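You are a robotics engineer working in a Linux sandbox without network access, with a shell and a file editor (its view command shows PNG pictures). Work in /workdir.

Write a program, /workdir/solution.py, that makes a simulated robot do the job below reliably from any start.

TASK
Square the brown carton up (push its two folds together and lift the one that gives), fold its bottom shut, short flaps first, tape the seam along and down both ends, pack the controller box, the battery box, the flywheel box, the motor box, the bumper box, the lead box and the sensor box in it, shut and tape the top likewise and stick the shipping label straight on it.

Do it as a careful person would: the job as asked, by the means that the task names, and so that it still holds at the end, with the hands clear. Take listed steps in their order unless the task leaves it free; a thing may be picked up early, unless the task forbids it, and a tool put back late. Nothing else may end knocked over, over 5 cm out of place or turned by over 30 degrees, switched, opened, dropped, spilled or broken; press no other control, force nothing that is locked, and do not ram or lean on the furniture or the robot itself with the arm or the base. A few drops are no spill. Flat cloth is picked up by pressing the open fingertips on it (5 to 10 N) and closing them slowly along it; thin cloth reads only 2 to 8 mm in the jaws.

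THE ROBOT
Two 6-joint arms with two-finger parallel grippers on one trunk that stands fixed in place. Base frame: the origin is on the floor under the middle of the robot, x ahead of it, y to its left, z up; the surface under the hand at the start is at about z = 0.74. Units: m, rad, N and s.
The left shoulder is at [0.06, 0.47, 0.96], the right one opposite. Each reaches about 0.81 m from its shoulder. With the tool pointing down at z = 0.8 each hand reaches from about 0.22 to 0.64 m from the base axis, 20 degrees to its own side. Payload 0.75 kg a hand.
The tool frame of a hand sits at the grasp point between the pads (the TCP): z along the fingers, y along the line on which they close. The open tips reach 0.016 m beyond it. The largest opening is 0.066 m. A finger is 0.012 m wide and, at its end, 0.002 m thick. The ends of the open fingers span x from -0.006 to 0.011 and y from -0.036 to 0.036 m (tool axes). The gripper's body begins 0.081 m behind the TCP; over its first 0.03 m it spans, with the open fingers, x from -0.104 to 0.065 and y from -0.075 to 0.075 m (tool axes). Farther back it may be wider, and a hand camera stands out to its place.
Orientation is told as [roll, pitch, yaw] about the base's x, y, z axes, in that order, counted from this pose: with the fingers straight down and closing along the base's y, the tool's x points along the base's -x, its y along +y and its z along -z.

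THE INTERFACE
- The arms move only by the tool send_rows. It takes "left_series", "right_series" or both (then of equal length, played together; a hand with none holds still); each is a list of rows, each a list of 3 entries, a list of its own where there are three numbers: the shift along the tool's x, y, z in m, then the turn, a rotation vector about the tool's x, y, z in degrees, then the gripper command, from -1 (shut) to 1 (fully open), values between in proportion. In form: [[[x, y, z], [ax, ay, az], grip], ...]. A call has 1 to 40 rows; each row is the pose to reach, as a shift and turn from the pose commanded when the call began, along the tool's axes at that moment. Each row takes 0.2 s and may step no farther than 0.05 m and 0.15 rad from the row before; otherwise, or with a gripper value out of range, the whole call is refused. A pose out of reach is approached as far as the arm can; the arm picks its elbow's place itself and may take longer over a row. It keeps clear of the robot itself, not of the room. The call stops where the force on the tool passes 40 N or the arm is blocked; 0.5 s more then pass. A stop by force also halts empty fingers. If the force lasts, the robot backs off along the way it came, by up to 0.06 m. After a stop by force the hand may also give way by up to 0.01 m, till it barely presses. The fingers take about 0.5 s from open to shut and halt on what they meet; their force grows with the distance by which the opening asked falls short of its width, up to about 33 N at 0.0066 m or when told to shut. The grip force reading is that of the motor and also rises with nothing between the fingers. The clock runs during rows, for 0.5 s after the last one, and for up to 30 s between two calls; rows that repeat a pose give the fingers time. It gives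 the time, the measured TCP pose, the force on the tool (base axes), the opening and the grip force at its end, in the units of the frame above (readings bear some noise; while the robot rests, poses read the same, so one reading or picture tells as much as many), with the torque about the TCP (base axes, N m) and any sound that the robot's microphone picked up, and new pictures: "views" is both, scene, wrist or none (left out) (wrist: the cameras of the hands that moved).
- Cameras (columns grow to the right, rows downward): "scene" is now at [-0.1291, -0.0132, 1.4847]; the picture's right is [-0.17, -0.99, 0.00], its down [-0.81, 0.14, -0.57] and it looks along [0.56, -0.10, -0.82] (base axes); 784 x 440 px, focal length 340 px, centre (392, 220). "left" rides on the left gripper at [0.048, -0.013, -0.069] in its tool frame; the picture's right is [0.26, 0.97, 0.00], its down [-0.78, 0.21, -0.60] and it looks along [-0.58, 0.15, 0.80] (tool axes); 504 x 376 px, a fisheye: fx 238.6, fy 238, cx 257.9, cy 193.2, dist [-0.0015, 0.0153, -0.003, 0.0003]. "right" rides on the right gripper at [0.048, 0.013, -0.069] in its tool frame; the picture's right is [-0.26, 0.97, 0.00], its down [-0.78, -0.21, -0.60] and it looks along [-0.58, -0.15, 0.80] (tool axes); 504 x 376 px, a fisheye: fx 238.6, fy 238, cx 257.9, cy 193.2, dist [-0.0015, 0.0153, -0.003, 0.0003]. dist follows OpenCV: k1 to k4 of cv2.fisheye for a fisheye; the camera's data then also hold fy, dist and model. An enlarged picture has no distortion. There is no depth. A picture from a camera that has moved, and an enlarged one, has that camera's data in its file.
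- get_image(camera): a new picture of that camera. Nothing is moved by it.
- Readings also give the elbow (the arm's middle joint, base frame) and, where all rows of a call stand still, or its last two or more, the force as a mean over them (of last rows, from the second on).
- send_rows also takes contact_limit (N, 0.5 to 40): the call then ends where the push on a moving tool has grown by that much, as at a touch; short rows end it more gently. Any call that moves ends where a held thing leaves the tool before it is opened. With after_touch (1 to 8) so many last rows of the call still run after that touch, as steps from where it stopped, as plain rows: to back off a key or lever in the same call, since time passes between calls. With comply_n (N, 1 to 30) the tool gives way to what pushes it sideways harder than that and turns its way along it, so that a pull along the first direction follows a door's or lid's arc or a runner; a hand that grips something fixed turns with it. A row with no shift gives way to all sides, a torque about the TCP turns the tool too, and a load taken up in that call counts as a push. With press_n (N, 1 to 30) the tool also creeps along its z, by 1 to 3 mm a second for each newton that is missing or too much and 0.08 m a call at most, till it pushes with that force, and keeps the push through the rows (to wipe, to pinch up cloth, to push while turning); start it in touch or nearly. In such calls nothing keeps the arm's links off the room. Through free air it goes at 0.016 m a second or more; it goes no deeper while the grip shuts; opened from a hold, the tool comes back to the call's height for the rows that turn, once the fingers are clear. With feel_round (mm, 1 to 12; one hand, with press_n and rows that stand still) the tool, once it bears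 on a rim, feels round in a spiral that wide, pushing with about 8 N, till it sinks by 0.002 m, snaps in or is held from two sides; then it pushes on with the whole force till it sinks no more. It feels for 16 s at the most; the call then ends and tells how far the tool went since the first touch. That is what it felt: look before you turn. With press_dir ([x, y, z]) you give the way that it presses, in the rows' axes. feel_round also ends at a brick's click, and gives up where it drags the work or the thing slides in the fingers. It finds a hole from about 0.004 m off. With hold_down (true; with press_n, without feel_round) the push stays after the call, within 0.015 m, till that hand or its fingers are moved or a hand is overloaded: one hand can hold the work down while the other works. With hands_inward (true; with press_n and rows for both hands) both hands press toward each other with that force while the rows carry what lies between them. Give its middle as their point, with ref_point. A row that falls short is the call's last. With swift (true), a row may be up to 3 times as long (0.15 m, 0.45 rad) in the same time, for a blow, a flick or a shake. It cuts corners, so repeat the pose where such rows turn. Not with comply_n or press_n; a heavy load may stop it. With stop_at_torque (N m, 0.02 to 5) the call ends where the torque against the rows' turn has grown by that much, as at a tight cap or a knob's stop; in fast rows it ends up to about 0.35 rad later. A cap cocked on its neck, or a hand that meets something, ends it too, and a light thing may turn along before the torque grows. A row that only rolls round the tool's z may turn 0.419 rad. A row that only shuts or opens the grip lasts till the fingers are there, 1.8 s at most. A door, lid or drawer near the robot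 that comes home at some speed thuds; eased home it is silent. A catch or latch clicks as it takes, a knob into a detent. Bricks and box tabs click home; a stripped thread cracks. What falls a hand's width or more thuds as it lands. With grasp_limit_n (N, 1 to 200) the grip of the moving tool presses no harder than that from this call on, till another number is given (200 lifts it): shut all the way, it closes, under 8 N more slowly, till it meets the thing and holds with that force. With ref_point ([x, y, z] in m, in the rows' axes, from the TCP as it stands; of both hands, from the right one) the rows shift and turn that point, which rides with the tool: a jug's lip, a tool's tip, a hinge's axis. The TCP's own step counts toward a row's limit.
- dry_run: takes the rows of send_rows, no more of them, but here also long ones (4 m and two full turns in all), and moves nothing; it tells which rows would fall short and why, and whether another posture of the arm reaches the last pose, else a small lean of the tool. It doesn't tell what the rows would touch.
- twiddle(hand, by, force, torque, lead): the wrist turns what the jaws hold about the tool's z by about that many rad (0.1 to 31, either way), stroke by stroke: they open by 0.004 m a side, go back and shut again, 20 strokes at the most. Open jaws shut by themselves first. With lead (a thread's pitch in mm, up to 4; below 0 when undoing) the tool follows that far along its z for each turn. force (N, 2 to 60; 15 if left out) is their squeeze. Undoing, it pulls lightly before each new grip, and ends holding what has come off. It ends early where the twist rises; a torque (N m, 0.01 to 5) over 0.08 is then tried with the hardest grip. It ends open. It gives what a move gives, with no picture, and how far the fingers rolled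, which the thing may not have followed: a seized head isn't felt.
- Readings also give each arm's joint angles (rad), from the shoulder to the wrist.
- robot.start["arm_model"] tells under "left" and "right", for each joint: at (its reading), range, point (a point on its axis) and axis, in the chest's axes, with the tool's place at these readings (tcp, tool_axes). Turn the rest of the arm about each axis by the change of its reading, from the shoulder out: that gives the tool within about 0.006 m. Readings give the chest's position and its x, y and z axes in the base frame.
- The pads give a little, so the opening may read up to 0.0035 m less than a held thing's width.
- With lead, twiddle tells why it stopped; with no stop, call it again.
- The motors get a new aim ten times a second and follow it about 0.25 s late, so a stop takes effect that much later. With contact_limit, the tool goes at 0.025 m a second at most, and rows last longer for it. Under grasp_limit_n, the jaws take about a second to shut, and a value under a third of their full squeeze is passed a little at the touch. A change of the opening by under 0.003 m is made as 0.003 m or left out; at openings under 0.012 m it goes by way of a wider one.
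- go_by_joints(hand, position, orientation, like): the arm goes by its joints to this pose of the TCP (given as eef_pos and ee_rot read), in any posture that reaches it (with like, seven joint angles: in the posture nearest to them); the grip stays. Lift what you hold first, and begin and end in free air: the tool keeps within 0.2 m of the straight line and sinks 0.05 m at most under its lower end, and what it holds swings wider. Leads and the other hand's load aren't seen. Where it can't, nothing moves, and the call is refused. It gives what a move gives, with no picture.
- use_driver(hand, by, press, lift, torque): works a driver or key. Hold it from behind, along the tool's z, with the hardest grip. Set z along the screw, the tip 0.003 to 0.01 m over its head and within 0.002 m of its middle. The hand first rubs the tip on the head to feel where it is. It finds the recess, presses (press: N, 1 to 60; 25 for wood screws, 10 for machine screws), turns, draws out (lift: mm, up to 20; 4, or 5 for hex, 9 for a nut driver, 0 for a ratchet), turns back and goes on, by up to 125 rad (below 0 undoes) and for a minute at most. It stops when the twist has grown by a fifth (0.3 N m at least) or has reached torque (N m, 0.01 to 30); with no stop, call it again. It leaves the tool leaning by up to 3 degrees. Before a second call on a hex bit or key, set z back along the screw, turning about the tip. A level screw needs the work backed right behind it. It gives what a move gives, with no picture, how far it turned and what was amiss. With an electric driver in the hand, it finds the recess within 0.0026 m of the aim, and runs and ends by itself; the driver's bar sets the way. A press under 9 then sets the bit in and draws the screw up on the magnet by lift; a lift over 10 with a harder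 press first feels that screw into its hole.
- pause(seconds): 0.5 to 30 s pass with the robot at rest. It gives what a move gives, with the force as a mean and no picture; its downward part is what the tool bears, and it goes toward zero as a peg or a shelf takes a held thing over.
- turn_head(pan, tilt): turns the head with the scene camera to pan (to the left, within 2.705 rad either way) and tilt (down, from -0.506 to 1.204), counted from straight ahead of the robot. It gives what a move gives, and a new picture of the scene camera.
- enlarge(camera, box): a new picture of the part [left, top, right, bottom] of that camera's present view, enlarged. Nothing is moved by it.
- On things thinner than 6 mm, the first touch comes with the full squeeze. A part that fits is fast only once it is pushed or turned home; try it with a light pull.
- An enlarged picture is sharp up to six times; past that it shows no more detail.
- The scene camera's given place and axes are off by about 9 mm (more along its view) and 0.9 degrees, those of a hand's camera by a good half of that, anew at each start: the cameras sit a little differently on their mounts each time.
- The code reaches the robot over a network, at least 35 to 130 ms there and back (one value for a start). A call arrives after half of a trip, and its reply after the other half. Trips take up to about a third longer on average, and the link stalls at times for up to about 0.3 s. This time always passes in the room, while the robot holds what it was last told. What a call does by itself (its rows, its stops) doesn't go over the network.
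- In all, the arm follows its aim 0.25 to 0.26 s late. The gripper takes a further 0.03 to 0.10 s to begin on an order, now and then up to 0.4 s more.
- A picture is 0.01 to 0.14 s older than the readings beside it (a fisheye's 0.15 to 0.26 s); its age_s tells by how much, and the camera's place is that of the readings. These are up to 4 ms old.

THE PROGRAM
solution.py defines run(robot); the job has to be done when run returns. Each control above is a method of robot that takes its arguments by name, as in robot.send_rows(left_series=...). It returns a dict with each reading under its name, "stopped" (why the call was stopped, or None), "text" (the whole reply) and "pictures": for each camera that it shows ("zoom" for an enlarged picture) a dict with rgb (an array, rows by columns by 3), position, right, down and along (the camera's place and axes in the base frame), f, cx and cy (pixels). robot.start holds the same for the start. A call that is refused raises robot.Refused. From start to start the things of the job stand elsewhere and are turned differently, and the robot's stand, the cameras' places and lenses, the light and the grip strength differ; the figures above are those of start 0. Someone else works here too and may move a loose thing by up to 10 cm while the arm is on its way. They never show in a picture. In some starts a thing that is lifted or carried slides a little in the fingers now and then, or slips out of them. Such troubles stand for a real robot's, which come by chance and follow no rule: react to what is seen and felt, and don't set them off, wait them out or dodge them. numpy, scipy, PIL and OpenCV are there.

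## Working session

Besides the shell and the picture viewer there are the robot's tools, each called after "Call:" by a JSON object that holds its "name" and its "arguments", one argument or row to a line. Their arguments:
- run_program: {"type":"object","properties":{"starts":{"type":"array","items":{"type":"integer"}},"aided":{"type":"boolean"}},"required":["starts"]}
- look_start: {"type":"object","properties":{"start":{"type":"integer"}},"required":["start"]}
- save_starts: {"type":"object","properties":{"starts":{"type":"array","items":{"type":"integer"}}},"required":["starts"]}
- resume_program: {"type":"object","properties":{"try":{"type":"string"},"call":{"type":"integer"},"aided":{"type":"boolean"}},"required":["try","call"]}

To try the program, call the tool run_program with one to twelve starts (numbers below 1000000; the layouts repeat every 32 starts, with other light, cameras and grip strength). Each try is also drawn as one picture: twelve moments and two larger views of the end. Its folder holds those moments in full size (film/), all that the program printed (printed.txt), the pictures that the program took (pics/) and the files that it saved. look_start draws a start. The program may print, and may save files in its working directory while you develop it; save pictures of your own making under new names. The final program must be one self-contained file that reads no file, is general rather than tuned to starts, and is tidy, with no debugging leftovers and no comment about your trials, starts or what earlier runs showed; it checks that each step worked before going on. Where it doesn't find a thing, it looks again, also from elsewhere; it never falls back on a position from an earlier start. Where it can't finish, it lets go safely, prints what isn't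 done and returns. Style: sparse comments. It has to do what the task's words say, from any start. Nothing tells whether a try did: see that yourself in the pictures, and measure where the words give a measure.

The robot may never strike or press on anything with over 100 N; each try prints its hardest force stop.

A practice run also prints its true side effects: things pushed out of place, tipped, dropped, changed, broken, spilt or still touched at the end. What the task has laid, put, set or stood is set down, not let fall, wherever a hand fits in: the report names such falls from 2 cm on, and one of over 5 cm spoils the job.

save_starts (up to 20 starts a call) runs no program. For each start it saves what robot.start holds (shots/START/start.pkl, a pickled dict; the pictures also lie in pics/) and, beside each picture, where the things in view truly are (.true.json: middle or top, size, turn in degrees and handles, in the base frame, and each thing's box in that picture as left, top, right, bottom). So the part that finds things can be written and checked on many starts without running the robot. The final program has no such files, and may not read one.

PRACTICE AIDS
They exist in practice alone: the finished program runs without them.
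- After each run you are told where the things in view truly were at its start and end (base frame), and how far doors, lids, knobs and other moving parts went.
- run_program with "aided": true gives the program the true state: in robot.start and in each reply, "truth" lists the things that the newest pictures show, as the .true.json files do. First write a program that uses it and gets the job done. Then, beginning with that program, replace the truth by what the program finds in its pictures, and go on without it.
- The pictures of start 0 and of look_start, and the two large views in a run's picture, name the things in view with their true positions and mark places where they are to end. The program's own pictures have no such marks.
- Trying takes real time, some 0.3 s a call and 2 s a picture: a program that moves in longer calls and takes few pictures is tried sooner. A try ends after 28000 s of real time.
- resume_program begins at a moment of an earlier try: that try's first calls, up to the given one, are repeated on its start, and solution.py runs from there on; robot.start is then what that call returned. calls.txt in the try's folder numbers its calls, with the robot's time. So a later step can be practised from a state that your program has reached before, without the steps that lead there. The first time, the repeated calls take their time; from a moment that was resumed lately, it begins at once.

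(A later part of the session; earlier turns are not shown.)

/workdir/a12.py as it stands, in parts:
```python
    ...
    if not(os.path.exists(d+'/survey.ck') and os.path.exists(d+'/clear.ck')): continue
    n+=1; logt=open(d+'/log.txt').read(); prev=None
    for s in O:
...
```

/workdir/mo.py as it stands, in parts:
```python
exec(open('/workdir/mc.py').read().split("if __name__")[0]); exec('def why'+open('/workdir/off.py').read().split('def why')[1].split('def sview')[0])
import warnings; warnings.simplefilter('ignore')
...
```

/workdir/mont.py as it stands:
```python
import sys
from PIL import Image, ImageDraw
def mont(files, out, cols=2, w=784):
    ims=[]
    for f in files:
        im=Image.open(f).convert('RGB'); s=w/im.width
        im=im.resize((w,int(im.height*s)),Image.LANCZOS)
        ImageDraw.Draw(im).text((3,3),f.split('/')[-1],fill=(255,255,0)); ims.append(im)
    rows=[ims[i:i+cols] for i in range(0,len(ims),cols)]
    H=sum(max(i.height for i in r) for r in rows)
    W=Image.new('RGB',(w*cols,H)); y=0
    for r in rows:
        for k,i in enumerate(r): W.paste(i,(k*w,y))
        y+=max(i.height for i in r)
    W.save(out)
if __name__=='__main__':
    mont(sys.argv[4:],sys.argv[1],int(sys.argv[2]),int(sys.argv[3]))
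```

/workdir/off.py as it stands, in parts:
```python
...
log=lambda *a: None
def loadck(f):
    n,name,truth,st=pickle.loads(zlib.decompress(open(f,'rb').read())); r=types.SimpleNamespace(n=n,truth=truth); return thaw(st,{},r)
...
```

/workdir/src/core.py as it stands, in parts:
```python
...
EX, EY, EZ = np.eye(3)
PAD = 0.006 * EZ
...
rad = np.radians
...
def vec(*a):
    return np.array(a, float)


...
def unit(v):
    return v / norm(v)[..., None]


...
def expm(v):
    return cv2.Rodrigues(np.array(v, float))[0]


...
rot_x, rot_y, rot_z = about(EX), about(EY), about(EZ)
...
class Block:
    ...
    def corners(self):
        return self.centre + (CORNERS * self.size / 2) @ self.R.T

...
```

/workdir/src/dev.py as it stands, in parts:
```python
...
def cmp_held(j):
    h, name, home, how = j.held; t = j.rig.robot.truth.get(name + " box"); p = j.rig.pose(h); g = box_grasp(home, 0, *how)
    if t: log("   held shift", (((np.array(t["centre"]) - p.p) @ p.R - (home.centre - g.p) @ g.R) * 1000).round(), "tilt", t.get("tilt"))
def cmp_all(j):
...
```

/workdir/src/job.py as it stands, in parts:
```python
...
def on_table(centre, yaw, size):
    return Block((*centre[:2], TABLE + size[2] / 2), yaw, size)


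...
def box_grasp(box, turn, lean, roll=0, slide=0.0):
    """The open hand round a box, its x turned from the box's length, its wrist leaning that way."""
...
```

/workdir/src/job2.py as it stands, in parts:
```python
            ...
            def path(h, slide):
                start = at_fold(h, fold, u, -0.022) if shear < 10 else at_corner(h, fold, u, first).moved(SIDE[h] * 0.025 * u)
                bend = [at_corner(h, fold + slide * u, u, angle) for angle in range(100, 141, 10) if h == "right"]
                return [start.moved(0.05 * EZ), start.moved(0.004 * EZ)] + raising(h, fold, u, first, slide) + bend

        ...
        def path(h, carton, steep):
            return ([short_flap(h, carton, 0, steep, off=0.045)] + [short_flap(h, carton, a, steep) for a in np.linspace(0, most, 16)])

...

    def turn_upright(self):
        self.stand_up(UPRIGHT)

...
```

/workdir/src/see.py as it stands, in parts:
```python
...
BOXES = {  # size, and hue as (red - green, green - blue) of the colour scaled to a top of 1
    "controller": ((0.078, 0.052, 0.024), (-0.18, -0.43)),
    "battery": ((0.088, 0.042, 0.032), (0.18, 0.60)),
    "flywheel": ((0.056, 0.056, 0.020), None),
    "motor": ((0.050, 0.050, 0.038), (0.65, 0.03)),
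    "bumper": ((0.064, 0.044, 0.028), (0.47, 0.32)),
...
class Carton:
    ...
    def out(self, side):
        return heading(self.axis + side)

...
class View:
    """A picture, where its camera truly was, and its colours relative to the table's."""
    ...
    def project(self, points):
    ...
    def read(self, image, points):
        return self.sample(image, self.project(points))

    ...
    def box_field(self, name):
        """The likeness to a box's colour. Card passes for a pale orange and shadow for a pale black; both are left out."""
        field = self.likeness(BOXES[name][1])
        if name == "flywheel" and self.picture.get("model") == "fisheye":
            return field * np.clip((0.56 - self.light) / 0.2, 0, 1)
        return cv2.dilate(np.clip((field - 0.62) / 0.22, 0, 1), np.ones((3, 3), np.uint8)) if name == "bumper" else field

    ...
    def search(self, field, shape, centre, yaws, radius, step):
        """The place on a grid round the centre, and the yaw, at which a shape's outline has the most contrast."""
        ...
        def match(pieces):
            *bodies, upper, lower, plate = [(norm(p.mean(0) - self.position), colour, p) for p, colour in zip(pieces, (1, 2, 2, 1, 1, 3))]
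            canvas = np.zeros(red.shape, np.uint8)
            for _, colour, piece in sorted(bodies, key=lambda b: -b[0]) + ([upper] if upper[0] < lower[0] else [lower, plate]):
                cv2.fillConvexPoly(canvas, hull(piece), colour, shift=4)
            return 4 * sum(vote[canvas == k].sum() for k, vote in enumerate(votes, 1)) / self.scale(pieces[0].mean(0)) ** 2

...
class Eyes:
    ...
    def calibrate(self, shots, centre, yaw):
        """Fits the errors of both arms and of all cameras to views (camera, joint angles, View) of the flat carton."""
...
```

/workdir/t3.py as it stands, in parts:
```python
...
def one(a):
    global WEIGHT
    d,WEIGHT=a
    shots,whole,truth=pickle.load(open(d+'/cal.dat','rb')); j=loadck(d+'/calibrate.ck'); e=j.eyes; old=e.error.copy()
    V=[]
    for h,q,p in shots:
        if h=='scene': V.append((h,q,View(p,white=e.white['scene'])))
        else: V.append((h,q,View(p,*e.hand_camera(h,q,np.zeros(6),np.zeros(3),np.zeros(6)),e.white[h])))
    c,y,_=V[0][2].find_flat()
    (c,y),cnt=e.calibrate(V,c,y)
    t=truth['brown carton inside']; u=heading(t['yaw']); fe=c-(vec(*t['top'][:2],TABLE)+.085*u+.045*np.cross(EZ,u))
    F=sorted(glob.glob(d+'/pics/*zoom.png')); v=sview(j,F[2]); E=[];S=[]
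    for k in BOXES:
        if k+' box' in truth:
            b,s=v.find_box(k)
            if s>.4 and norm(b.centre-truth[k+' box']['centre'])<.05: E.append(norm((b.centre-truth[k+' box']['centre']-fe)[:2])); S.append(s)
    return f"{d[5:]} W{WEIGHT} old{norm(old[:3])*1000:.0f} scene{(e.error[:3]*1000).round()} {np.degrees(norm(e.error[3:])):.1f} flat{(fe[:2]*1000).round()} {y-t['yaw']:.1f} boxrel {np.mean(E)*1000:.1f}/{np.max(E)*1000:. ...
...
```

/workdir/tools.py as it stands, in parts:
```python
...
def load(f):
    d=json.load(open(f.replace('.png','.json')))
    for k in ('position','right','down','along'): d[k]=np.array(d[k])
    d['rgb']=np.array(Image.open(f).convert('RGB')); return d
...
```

```bash
cd /workdir && ls runs/158_start158/pics | grep left.png | tr '\n' ' '; cat runs/158_start158/pics/012_left.json; sed -n 330,540p src/see.py; cat tools.py | head -30; head -5 runs/158_start158/calls.txt; grep -n "get_image" runs/158_start158/calls.txt | tail -40 | head -30
```

```text
000_left.png 012_left.png 016_left.png 019_left.png 022_left.png 028_left.png 032_left.png 036_left.png 038_left.png 082_left.png 104_left.png 154_left.png 188_left.png 214_left.png 237_left.png 604_left.png 627_left.png 635_left.png 649_left.png 659_left.png 676_left.png 686_left.png 699_left.png 710_left.png 726_left.png 751_left.png 759_left.png 770_left.png 781_left.png 794_left.png 804_left.png {"position": [0.2321, -0.1113, 0.9853], "right": [-0.0583, -0.9876, -0.1459], "down": [-0.9705, 0.0904, -0.2236], "along": [0.234, 0.1286, -0.9637], "f": 238.6, "cx": 257.9, "cy": 193.2, "fy": 238.0, "dist": [-0.0015, 0.0153, -0.003, 0.0003], "model": "fisheye", "age_s": 0.222}        return max(fits, key=lambda f: f[2], default=(None, 0.0, 0.0))

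    def gun_matcher(self, carton):
        """A function of the gun's pieces: the area that shows their colours less the area that shows others."""
        def hull(points):
            return cv2.convexHull(np.int32(np.clip(8 * self.project(points), -1e5, 1e5)))

        red, tape = (2 * np.clip(1.25 * self.likeness(hue), 0, 1)[::2, ::2] - 1 for hue in (RED, TAPE))
        hidden = np.uint8((self.light < 0.3) & (norm(self.hue) < 0.15))[::2, ::2].copy()
        hidden = cv2.fillConvexPoly(hidden, hull(carton.corners()), 1, shift=4) > 0
        red, tape = np.where(hidden, np.maximum(red, 0), red), np.where(hidden, 0, tape)
        votes = red, tape, -np.maximum(red, tape).clip(0)

        def match(pieces):
            *bodies, upper, lower, plate = [(norm(p.mean(0) - self.position), colour, p) for p, colour in zip(pieces, (1, 2, 2, 1, 1, 3))]
            canvas = np.zeros(red.shape, np.uint8)
            for _, colour, piece in sorted(bodies, key=lambda b: -b[0]) + ([upper] if upper[0] < lower[0] else [lower, plate]):
                cv2.fillConvexPoly(canvas, hull(piece), colour, shift=4)
            return 4 * sum(vote[canvas == k].sum() for k, vote in enumerate(votes, 1)) / self.scale(pieces[0].mean(0)) ** 2

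        return match

    def find_label(self, near=None):
        """The label on its feeder: looked for where it was and at the dark feeder, and placed by its own edges."""
        dark, pale = self.likeness(None), np.clip((self.light - 0.4) / 0.4, 0, 1)
        guesses = [self.search(dark, FEEDER, vec(*spot[:2], TABLE), range(-130, -45, 6), 0.048, 0.008)
                   for spot in self.blobs(dark, 0.016, TABLE + 0.04)[:5]] + ([near] if near else [])
        guesses = [self.search(pale, LABEL, centre, yaw + np.arange(-12, 13, 3), 0.018, 0.003) for centre, yaw in guesses]
        fits = [self.fit(pale, LABEL, *guess, reaches=(0.004, 0.003)) for guess in guesses]
        return max(fits, key=lambda f: f[2], default=(None, 0.0, 0.0))

    def find_label_over(self, spot, axis, profile):
        """The label, of this shape from the side, on or over the carton."""
        pale = np.clip(1.4 - norm(cv2.GaussianBlur(self.hue, (0, 0), 1)) / 0.16, 0, 1)
        shape = [prism(profile, 0.038)]
        guess = self.search(pale, shape, spot, axis + np.arange(-28, 29, 4), 0.032, 0.004)
        return self.fit(pale, shape, *guess, reaches=(0.005, 0.003))

    def stripe(self, points, along, across):
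        """How clearly a band as wide as the tape stands out from the card at points of its middle line."""
        def colour(off):
            patch = cuboid(np.linspace(-0.005, 0.005, 7), off + np.linspace(-0.004, 0.004, 7), (0,))[:, :2] @ np.array([along, across])
            logs = np.log([self.read(self.rgb[..., k], points[:, None] + patch).mean(1) for k in range(3)]).T
            return logs - 0.5 * logs.mean(1, keepdims=True)

        steps = [[norm(colour(off + k * 0.015) - colour(off + k * 0.034)) for k in (-1, 1)] for off in np.linspace(-0.012, 0.012, 5)]
        return np.nan_to_num(np.fmin.reduce(steps, 1)).max(0)

    def seam(self, carton):
        """Which twelfths of a shut carton's seam show tape, from its right end on."""
        band = self.stripe(np.array([carton.at(along) for along in np.linspace(-0.108, 0.108, 12)]), carton.out(LEFT), carton.out(NEAR))
        return (band > 0.15) & (band < 0.9)

    def opens_sideways(self, centre, yaw):
        """Whether the carton shows a lit top over a dark opening, as it does when it lies on its side."""
        top = cuboid(np.linspace(-0.09, 0.09, 10), np.linspace(-0.12, 0.03, 8), (0.178,))
        opening = cuboid(np.linspace(-0.07, 0.07, 8), (-0.135,), np.linspace(0.11, 0.16, 6))
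        lit, shaded = (np.nanmedian(self.read(self.light, centre + points @ rot_z(rad(yaw)).T)) for points in (top, opening))
        return shaded < 0.88 * lit

    def all_card(self, points):
        """Whether evenly lit card or tape is seen at nearly all of these points."""
        light = self.read(self.light, points)
        card = (self.read(np.maximum(self.likeness(CARD), self.likeness(TAPE)), points) > 0.5) & (light > 0.6 * np.median(light))
        log("   all_card", round(card.mean(), 3))  #D
        return card.mean() > 0.9

    def find_table(self):
        """Two points on the table's near edge, and the y of its left edge."""
        pale = np.clip(1.5 - norm(cv2.GaussianBlur(self.hue, (0, 0), 1.5)) / 0.03, 0, 1) * (self.light > 0.4)
        ends = [cuboid((right, left), (-0.5, 0.4), (TABLE,))[::3] for right, left, _ in cuboid(*[np.arange(0.16, 0.36, 0.002)] * 2, (0,))]
        lines = np.linspace(*np.swapaxes(ends, 0, 1), 60)
        steps = np.nansum(self.read(pale, lines + 0.003 * EX) - self.read(pale, lines - 0.003 * EX), 0)
        ys = np.arange(0.3, 0.85, 0.005)
        columns = np.nan_to_num(self.read(pale, cuboid(np.arange(0.32, 0.66, 0.005), ys, (TABLE,)))).reshape(-1, len(ys)).mean(0)
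        return ends[steps.argmax()], ys[np.argmax(np.cumsum(columns - 0.35))]


def find_fallen_gun(views, carton, near=None):
    """The gun in any of the ways in which it can rest: the area per view that bears it out, its centre, yaw and rest."""
    view, matchers, fits = views[-1], [view.gun_matcher(carton) for view in views], [(0.0, None, 0.0, None)]
    spots = view.blobs(np.clip(1.25 * view.likeness(RED), 0, 1), 0.005, TABLE + 0.03)
    for rest, spot in itertools.product(GUN_RESTS, [spot for spot in spots if near is None or norm(spot - near) < 0.25][:3]):
        shape = fallen_gun(*rest)

        def misfit(x):
            return -np.mean([match(placed(shape, vec(x[0], x[1], TABLE), x[2])) for match in matchers])

        def anchored(yaw, point):
            offset = rot_z(rad(yaw)) @ point
            return np.r_[(view.point(view.project(spot), TABLE + offset[2]) - offset)[:2], yaw]

        reds = [*np.linspace(*shape[0].reshape(2, 4, 3).mean(1), 7)[1:-2], shape[3].mean(0), shape[4].mean(0)]
        for yaws in np.arange(0, 360, 12).reshape(3, 10):
            guess = min((anchored(yaw, point) for yaw in yaws for point in reds), key=misfit)
            simplex = guess + np.vstack([np.zeros(3), np.diag((0.008, 0.008, 6))])
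            result = minimize(misfit, guess, method="Nelder-Mead", options={"initial_simplex": simplex, "maxfev": 60})
            if norm(result.x[:2] - guess[:2]) < 0.05:
                fits.append((-result.fun, vec(*result.x[:2], TABLE), wrap(result.x[2], 360), rest))
    log("   fallen", [(round(1e4 * f[0]), round(f[2]), f[3] and f[3][:2]) for f in sorted(fits, key=lambda f: -f[0])[:3]])  #D
    return max(fits, key=lambda f: f[0])


class Eyes:
    """Takes pictures with the calibrated cameras."""

    def __init__(self, rig):
        self.rig = rig
        self.error = np.zeros(6)
        self.whole = rig.robot.turn_head(pan=0.0, tilt=0.9)["pictures"]["scene"]
        view = View(self.whole)
        self.white = {"scene": view.white}
        self.brink = np.cross(*view.find_table()[0] - view.position)

    @staticmethod
    def scene_camera(picture, error):
        return picture["position"] + error[:3], expm(error[3:]) @ camera_axes(picture)

    def hand_camera(self, h, q, offset, base, mount):
        (p, R), (place, axes) = fk(h, q + offset)[:2], self.rig.arm[h].eye
        return p + base + R @ (place + mount[:3]), R @ expm(mount[3:]) @ axes

    def scene(self, points=None):
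        """A new picture of the scene camera, enlarged on these points."""
        if points is None:
            picture = self.rig.robot.get_image(camera="scene")["pictures"]["scene"]
        else:
            pixels = View(self.whole, *self.scene_camera(self.whole, self.error), self.white["scene"]).project(points)
            size = vec(*self.whole["rgb"].shape[1::-1])
            half = size * np.clip((np.ptp(pixels, axis=0) / size).max(), 1 / 5, 1) / 2
            middle = np.clip((pixels.min(0) + pixels.max(0)) / 2, half, size - half)
            box = [int(k) for k in (*(middle - half), *(middle + half))]
            picture = self.rig.robot.enlarge(camera="scene", box=box)["pictures"]["zoom"]
        return View(picture, *self.scene_camera(picture, self.error), self.white["scene"], self.brink)

    def hand(self, h):
        rig, arm = self.rig, self.rig.arm[h]
        rig.play({h: [(arm.want, arm.gap, arm.push)]}, views="wrist")
        camera = self.hand_camera(h, rig.joints(h), arm.offset, arm.base, arm.mount)
        return View(rig.last["pictures"][h], *camera, self.white.get(h))

    def postures(self, h, target, direction, spread, distances):
        """Easy postures in free air from which a hand's camera looks at the target in about that direction."""
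        rig, (place, axes), poses = self.rig, self.rig.arm[h].eye, []
        for *off, roll, far in rig.random.uniform((-1, -1, -1, 0, distances[0]), (1, 1, 1, 2 * np.pi, distances[1]), (1500, 5)):
            look = unit(direction + np.multiply(off, spread))
            R = frame(look, x=EX + 0.01 * EZ) @ rot_z(roll) @ rot_x(-0.25) @ axes.T
            poses.append(Pose(target - far * look - R @ place, R))
        Q = rig.arm[h].postures(poses).reshape(-1, 6)
        Q = Q[(margin(Q) > 0.2) & (np.abs(Q[:, 4]) > 0.3) & (Q[:, 2] > 0.7) & (np.abs(Q[:, 3]) < 2.3)]
        Q = Q[rig.clearance(h, Q) > 0.04] if len(Q) else Q
        if not len(Q):
            raise Failed(f"the {h} hand finds no place to look from")
        return Q

    def peer(self, h, target, direction, spread=0.3, distances=(0.16, 0.3)):
        Q = self.postures(h, target, direction, spread, distances)
        self.rig.travel(h, Q[np.argmin(norm(Q - REST))])
        return self.hand(h)

    def viewpoints(self, h, target, count):
        """Postures that show the target and tell the most about the arm's errors."""
        Q = self.postures(h, target, vec(0.3, 0.45 * SIDE[h], -1), (0.6, 0.65, 0), (0.27, 0.38))
        errors = np.array([np.hstack([jacobian(h, q), np.eye(6)[:, :3], np.kron(np.eye(2), fk(h, q)[1])]) for q in Q])
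        gains = errors.swapaxes(1, 2) @ (errors / np.repeat((0.002, 0.005), 3)[:, None] ** 2)
        known, chosen = np.diag(ARM_ERRORS ** -2), []
        for _ in range(count):
            i = np.argmax(np.linalg.slogdet(known + gains)[1])
            known, gains[i] = known + gains[i], 0
            chosen.append(Q[i])
        return sorted(chosen, key=lambda q: (q[4] < 0, q[5]))

    def calibrate(self, shots, centre, yaw):
        """Fits the errors of both arms and of all cameras to views (camera, joint angles, View) of the flat carton."""
        spread = np.r_[np.repeat((0.007, 0.012), 3), 0.05, 0.05, 5, ARM_ERRORS, ARM_ERRORS]
        x = np.zeros(len(spread))

        def unpack(x):
            e = x * spread
            return e[:6], (centre + vec(e[6], e[7], 0), yaw + e[8]), {h: np.split(a, (6, 9)) for h, a in zip(HANDS, np.split(e[9:], 2))}

        def aim_views(x):
            error, flat, arms = unpack(x)
            for h, q, view in shots:
                view.position, view.axes = self.hand_camera(h, q, *arms[h]) if h in arms else self.scene_camera(view.picture, error)
            return flat

        def misfit(x):
            at, turn = aim_views(x)
            off = np.concatenate([((view.project(at + points @ rot_z(rad(turn)).T) - target) * normal).sum(1)
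                                  for view, points, normal, target in seen])
            scale = max(0.6, reach / 3)
            return np.r_[0.5 * scale * np.sign(off) * np.sqrt(np.log1p((off / scale) ** 2)), x]

        fields = [view.card() for _, _, view in shots]
        places = [view.find_flat(centre, yaw, 0.06)[:2] for _, _, view in shots]
        for reach in (12, 12, 6, 3, 2):
            seen, counts = [], []
            for (_, _, view), field, (at, turn) in zip(shots, fields, places):
                points, along = view.outline(placed(FLAT, at, turn), 0.008)
                good, normal, target = view.edges(field, points, along, reach)
                seen.append((view, (points[good] - at) @ rot_z(rad(turn)), normal[good], target[good]))
                counts.append(good.mean())
            result = least_squares(misfit, x, max_nfev=15)
            x = result.x
            places = [aim_views(x)] * len(shots)
        self.error, flat, arms = unpack(x)
        for h, (offset, base, mount) in arms.items():
            self.rig.arm[h].offset, self.rig.arm[h].base, self.rig.arm[h].mount = offset, base, mount
        log("cal res", np.median(np.abs(result.fun)).round(2), np.round(counts, 2))  #D
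        return flat, counts
import json, glob, os
exec(open('/workdir/src/core.py').read())
if os.path.exists('/workdir/src/see.py'): exec(compile(open('/workdir/src/see.py').read(),'/workdir/src/see.py','exec'))
exec(open('/workdir/src/dev.py').read())
from PIL import Image
def load(f):
    d=json.load(open(f.replace('.png','.json')))
    for k in ('position','right','down','along'): d[k]=np.array(d[k])
    d['rgb']=np.array(Image.open(f).convert('RGB')); return d
def sheet(ims, cols, w, name='pics/m.png'):
    ims=[cv2.resize(np.ascontiguousarray(i),(w,int(w*i.shape[0]/i.shape[1])),interpolation=cv2.INTER_AREA) for i in ims]
    H=max(i.shape[0] for i in ims); out=np.zeros((H*((len(ims)+cols-1)//cols),w*cols,3),np.uint8)
    for k,i in enumerate(ims): out[k//cols*H:k//cols*H+i.shape[0],k%cols*w:k%cols*w+w]=i
    Image.fromarray(out).save('/workdir/'+name)
def things(n):
    T={}
    for f in glob.glob(f'/workdir/shots/{n}/pics/*.true.json'):
        d=json.load(open(f)); d=d if isinstance(d,list) else d['things']
        for t in d: T[t['name']]=t
    return T
def ortho(v,im,z=TABLE,x=(0.1,0.95),y=(-0.95,0.85),s=0.004):
    X,Y=np.meshgrid(np.arange(x[1],x[0],-s),np.arange(y[1],y[0],-s),indexing='ij'); uv=v.project(np.stack([X,Y,0*X+z],-1)).astype(np.float32)
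    return cv2.remap(im.astype(np.float32),uv[...,0]-.5,uv[...,1]-.5,cv2.INTER_LINEAR)
1 3.2 s send_rows
2 4.0 s go_by_joints
3 8.4 s send_rows
4 9.3 s go_by_joints
5 10.5 s turn_head
6:6 10.8 s get_image
57:57 151.0 s get_image
221:221 427.7 s get_image
```

```bash
cd /workdir && P=runs/158_start158/pics; python3 mont.py /tmp/m.png 4 480 $P/627_left.png $P/635_left.png $P/649_left.png $P/659_left.png $P/676_left.png $P/686_left.png $P/699_left.png $P/710_left.png; grep -n "class Arm" -A75 src/core.py | head -130; grep -n "def pose" -B1 -A6 src/core.py; grep -n "^PAD" src/*.py
```

```text
216:class Arm:
217-    """One arm: its calibration, what it holds, and the model of its soft joints."""
218-
219-    def __init__(self, name, q, picture):
220-        self.name = name
221-        p, R = fk(name, q)[:2]
222-        self.eye = (picture["position"] - p) @ R, R.T @ camera_axes(picture)
223-        self.offset, self.base, self.mount = np.zeros(6), np.zeros(3), np.zeros(6)
224-        self.gap = OPEN
225-        self.carry()
226-        self.lose(q)
227-
228-    def carry(self, balls=(), weight=0.0, balance=(0, 0, 0), point=(0, 0, TIP)):
229-        """What the hand holds, and the point that pushes, in the tool frame."""
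230-        self.load, self.weight = np.reshape(balls, (-1, 4)), weight
231-        self.balance, self.point = np.array(balance, float), np.array(point, float)
232-
233-    def lose(self, q):
234-        self.want, self.sent, self.eased = q.copy(), q.copy(), q.copy()
235-        self.way, self.trim, self.push = np.zeros(6), np.zeros(6), np.zeros(3)
236-        self.anchored = False
237-
238-    def pose(self, q):
239-        p, R = fk(self.name, q + self.offset)[:2]
240-        return Pose(p + self.base, R, self.gap, self.push)
241-
242-    def postures(self, path):
243-        return ik(self.name, np.array([a.p for a in path]) - self.base, np.array([a.R for a in path])) - self.offset
244-
245-    def track(self, path, q):
246-        """Joint angles along the poses, going on from q."""
247-        out = []
248-        for pair in self.postures(path).swapaxes(0, 1):
249-            change = wrap(pair - q)
250-            q = q + change[np.argmin(np.abs(change).sum(1))]
251-            out.append(q)
252-        return np.array(out)
253-
254-    def balls(self, Q, gap=None):
255-        p, R, elbow, wrist = fk(self.name, Q + self.offset)
256-        hand = np.vstack([hand_balls(self.gap if gap is None else gap), self.load])
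257-        links = [elbow + (wrist - elbow) * t for t in (0.85, 0.65, 0.45, 0.25, 0.0)]
258-        centres = np.concatenate([p[:, None] + hand[:, :3] @ R.swapaxes(1, 2), np.stack(links, 1)], 1)
259-        return centres + self.base, np.r_[hand[:, 3], [0.04] * 5]
260-
261-    def command(self, q, push):
262-        self.want, self.push = q.copy(), push
263-        _, R, elbow, wrist = fk(self.name, q)
264-        lift = self.weight * EZ
265-        wrench = np.r_[push + lift, np.cross(R @ self.point, push) + np.cross(R @ self.balance, lift)]
266-        if wrench.any():
267-            q = q + COMPLIANCE * (wrench @ jacobian(self.name, q))
268-        self.way = np.clip(self.way + (q - self.eased) / 0.004, -1, 1)
269-        self.eased = q
270-        reach = (np.array([elbow, wrist, wrist + 0.08 * R[:, 2]]) - shoulder(self.name)) @ rot_z(SIDE[self.name] * q[0])[:, 0]
271-        torque = 9.81 * reach @ vec(0.93, 0.45, 0.8)
272-        friction = vec(0.0035, 0.004 + 0.002 * abs(torque), 0.009, 0.007, 0.0045, 0.005)
273-        sag = vec(0, 0.0033 * torque, 0.004, 0, 0.001, 0)
274-        return np.clip(q + friction * self.way - sag + self.trim, LIMITS[:, 0] + 0.004, LIMITS[:, 1] - 0.004)
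275-
276-
277-# ------------------------------------------------------------------ motion
278-
279-class Rig:
280-    """Moves the arms in calibrated coordinates, round the things that it knows of."""
281-
282-    def __init__(self, robot):
283-        self.robot = robot
284-        self.last = robot.start
285-        self.arm = {h: Arm(h, self.joints(h), robot.start["pictures"][h]) for h in HANDS}
286-        self.things = {"deck": Block((-0.31, 0, 0.42), 0, (1, 1.6, 0.835)), "mast": Block((-0.17, 0, 1.2), 0, (0.16, 0.2, 0.8))}
287-        self.heard = []
288-        self.random = np.random.default_rng(0)
289-
290-    def joints(self, h):
291-        return np.array(self.last[h + "_joint angles"], float)[[0, 1, 3, 4, 5, 6]]
237-
238:    def pose(self, q):
239-        p, R = fk(self.name, q + self.offset)[:2]
240-        return Pose(p + self.base, R, self.gap, self.push)
241-
242-    def postures(self, path):
243-        return ik(self.name, np.array([a.p for a in path]) - self.base, np.array([a.R for a in path])) - self.offset
244-
--
292-
293:    def pose(self, h):
294-        return self.arm[h].pose(self.joints(h))
295-
296-    def aim(self, h):
297-        return self.arm[h].pose(self.arm[h].want)
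298-
299-    def lag(self, h):
src/core.py:20:PAD = 0.006 * EZ
```

View /tmp/m.png

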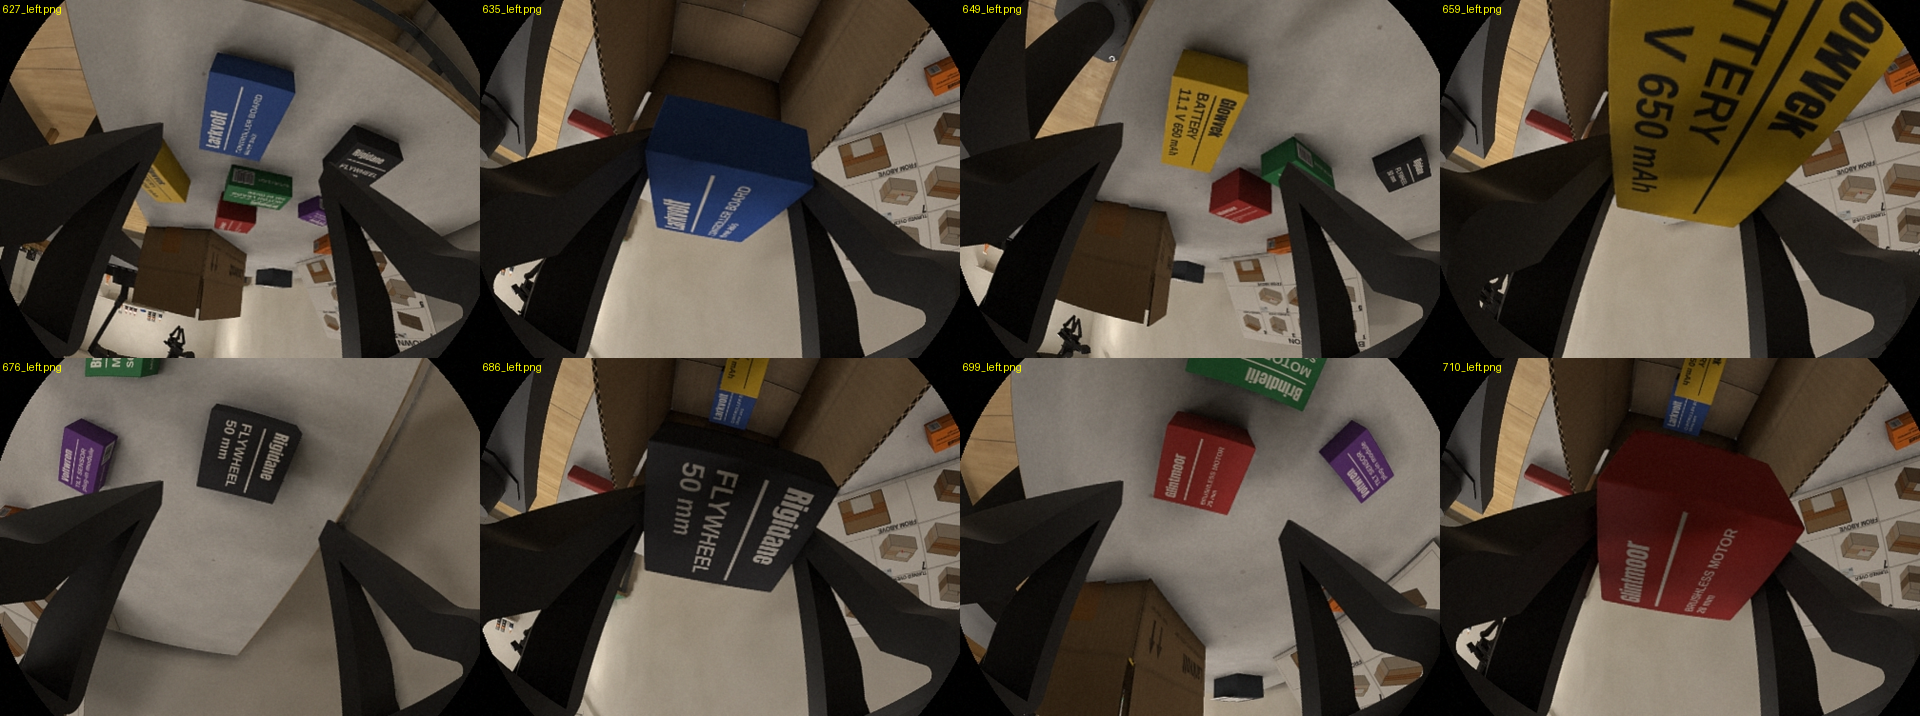

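```bash
cd /workdir && cat > /tmp/held.py <<'E'
exec(open('/workdir/off.py').read())
import re,sys
D=[]
for d in sorted(glob.glob('/workdir/runs/1[2-5]*_start*')):
    if not os.path.exists(d+'/log.txt'): continue
    L=open(d+'/log.txt').read().split('\n'); ev=[]; cur=None
    for i,l in enumerate(L):
        m=re.match(r'pack (\w+) \((.*)\)',l)
        if m: cur=(m.group(1),eval(m.group(2)))
        if l.startswith('   swing') and 'held shift' in L[i+1]:
            ev.append((cur,np.array([float(x) for x in re.search(r'\[(.*)\]',L[i+1]).group(1).split()]),l))
    if not ev: continue
    cks=[c for c in ('turn_upright','pack','survey') if os.path.exists(f'{d}/{c}.ck')]
    if not cks: continue
    try: j=loadck(f'{d}/{cks[0]}.ck')
    except Exception as e: print(d,'ck',e); continue
    pics=[]
    for f in sorted(glob.glob(d+'/pics/*_left.json'),key=lambda f:int(os.path.basename(f).split('_')[0])):
        J=json.load(open(f)); p=np.array(J['position']); n=int(os.path.basename(f).split('_')[0])
        place,axes=j.rig.arm['left'].eye
        R=np.column_stack([J['right'],J['down'],J['along']])@axes.T; t=p-R@place
        if n>60 or not os.path.exists(d+'/calibrate.ck'):
            if abs(t[0]-0.37)<0.12 and abs(t[1])<0.14 and 0.93<t[2]<1.02 and R[2,2]<-0.8: pics.append((f.replace('.json','.png'),t))
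    if len(pics)!=len(ev): print(os.path.basename(d),len(pics),len(ev)); continue
    a=j.rig.arm['left']; place,axes=a.eye
    for (f,t),(cur,sh,l) in zip(pics,ev):
        D.append((f,cur,sh,l,place+a.mount[:3],expm(a.mount[3:])@axes,j.eyes.white['left']))
print(len(D)); pickle.dump(D,open('/tmp/held.pkl','wb'))
E
time python3 /tmp/held.py 2>&1 | tail -30; grep -n "def stowing" -A14 src/paths.py
```

```text
129_start31 8 7
136_start55 8 7
148_start112 9 8
148_start113 8 7
149_start130 10 8
149_start133 8 7
158_start160 8 7
447
183:def stowing(carton, spot, lean, slide):
184-    """Down the carton's middle, where the hand has room, and only then along to the box's place."""
185-    down = box_grasp(spot, 0, lean, 0, slide)
186-    along = (down.p - carton.centre) @ carton.out(LEFT)
187-
188-    def pose(share, z, start_lean=12):
189-        at = down.p + (1 - share) * (0.004 - along) * carton.out(LEFT)
190-        return Pose(vec(*at[:2], z), leant(carton.out(LEFT), start_lean + share * (lean - start_lean)), down.gap)
191-
192-    low = TABLE + (0.102 if along > 0 else 0.085)
193-    return [pose(0, TABLE + 0.27, 26), pose(0.1, TABLE + 0.16), pose(0.92, max(low, down.p[2] + 0.03)), down.moved(0.02 * EZ), down]
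194-
195-
196-def wedging(carton):
197-    """The open right hand: one finger folds the right short flap, then both sink between the short flaps' edges."""
real	0m4.368s
user	0m1.518s
sys	0m0.367s
```

```bash
cd /workdir && cat > /tmp/held2.py <<'E'
exec(open('/workdir/off.py').read())
D=pickle.load(open('/tmp/held.pkl','rb')); out=[]
for f,(name,how),sh,l,pos,axes,white in D:
    v=View(load(f),pos,axes,white); size=np.array(BOXES[name][0])
    width=max(k for k in size[:2] if k<0.0605); home=on_table(vec(.4,0,0),0,(size[:2].sum()-width,width,size[2]))
    g=box_grasp(home,0,how[1],0,how[3]); corners=(home.corners()-g.p)@g.R
    field=cv2.morphologyEx(v.box_field(name),cv2.MORPH_CLOSE,np.ones((9,9),np.uint8))-0.4
    rim=np.linspace(corners[:,None],corners,5).reshape(-1,3); along=unit(corners[4]-corners[0])
    def cover(angle,shift):
        px=v.project((rim-PAD)@rot_y(rad(angle)).T+PAD+shift)
        return field[cv2.fillConvexPoly(np.zeros(field.shape,np.uint8),cv2.convexHull(np.int32(px)),1)>0]
    n=cover(0,0).size; A=np.arange(-72,73,8); S=np.arange(-0.072,0.073,0.006)
    a=np.array([max(cover(k,s*EZ).sum() for s in (-0.004,0.002,0.008)) for k in A])/n
    b=np.array([max(cover(0,k*along+s*EZ).sum() for s in (-0.004,0.002,0.008)) for k in S])/n
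    out.append((f,name,sh,a,b,along))
pickle.dump(out,open('/tmp/held2.pkl','wb'))
for f,name,sh,a,b,along in out:
    ok=max(a[abs(A)<20].max(),b[abs(S)<0.02].max())
    if max(a.max(),b.max())>ok+0.002 or abs(sh).max()>12 or ok<0.36: print(f[14:],name,sh,'ok %.2f'%ok,'sw',A[a.argmax()],'%.3f'%(a.max()-ok),'old %.3f'%(a.max()-a[abs(A)<20].max()),'sl',round(S[b.argmax()]*1000),'%.3f'%(b.max()-ok))
print(np.percentile([S[o[4].argmax()]*1000 for o in out],[0,1,5,50,95,99,100]), out[0][5])
E
time python3 /tmp/held2.py
```

```text
123_start28/pics/836_left.png sensor [-3.  1.  2.] ok 0.34 sw 0 0.000 old 0.000 sl 0 0.000
129_start28/pics/766_left.png sensor [-3.  1.  1.] ok 0.32 sw -8 0.000 old 0.000 sl -6 -0.000
136_start53/pics/751_left.png flywheel [-2.  2. -5.] ok 0.51 sw 72 0.017 old 0.026 sl -6 0.000
136_start53/pics/778_left.png flywheel [-1.  2. -4.] ok 0.51 sw 72 0.010 old 0.010 sl 0 0.000
136_start56/pics/793_left.png flywheel [-1. -4.  2.] ok 0.43 sw 72 0.019 old 0.035 sl -6 0.000
136_start56/pics/818_left.png flywheel [ 1. -3.  3.] ok 0.43 sw 40 0.002 old 0.002 sl 0 -0.013
136_start78/pics/600_left.png flywheel [-1. -2. -1.] ok 0.47 sw 72 0.009 old 0.009 sl 0 -0.002
136_start83/pics/606_left.png battery [13. -7. -3.] ok 0.60 sw 0 -0.047 old 0.000 sl 6 0.000
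137_start34/pics/712_left.png motor [ 8. -7. 28.] ok 0.20 sw 32 0.003 old 0.011 sl 6 0.000
137_start71/pics/621_left.png battery [18. -6. 18.] ok 0.40 sw 72 -0.050 old 0.004 sl 12 0.000
137_start75/pics/628_left.png controller [35. -9. 23.] ok 0.24 sw 72 0.039 old 0.067 sl 12 0.000
138_start75/pics/612_left.png controller [31. -8. 22.] ok 0.21 sw 32 0.023 old 0.023 sl 6 -0.006
148_start120/pics/672_left.png flywheel [-2. -4.  1.] ok 0.44 sw 72 0.024 old 0.061 sl -6 0.000
148_start120/pics/699_left.png flywheel [ 0. -5.  2.] ok 0.44 sw 32 0.020 old 0.020 sl -6 -0.000
150_start128/pics/772_left.png motor [ 4. -7. -2.] ok 0.54 sw -72 0.007 old 0.007 sl 0 -0.001
158_start158/pics/659_left.png battery [ 55.  -3. -24.] ok 0.74 sw 72 -0.243 old 0.025 sl 48 0.535
158_start162/pics/720_left.png sensor [ 2. -3.  1.] ok 0.36 sw -8 0.000 old 0.000 sl 0 -0.004
158_start166/pics/680_left.png sensor [ 4. -3. -3.] ok 0.32 sw -24 -0.014 old 0.010 sl -6 0.000
[-6.  -6.  -4.2  0.   6.   6.  48. ] [ 0.875  0.    -0.485]
real	0m30.788s
user	0m26.581s
sys	0m0.320s
```

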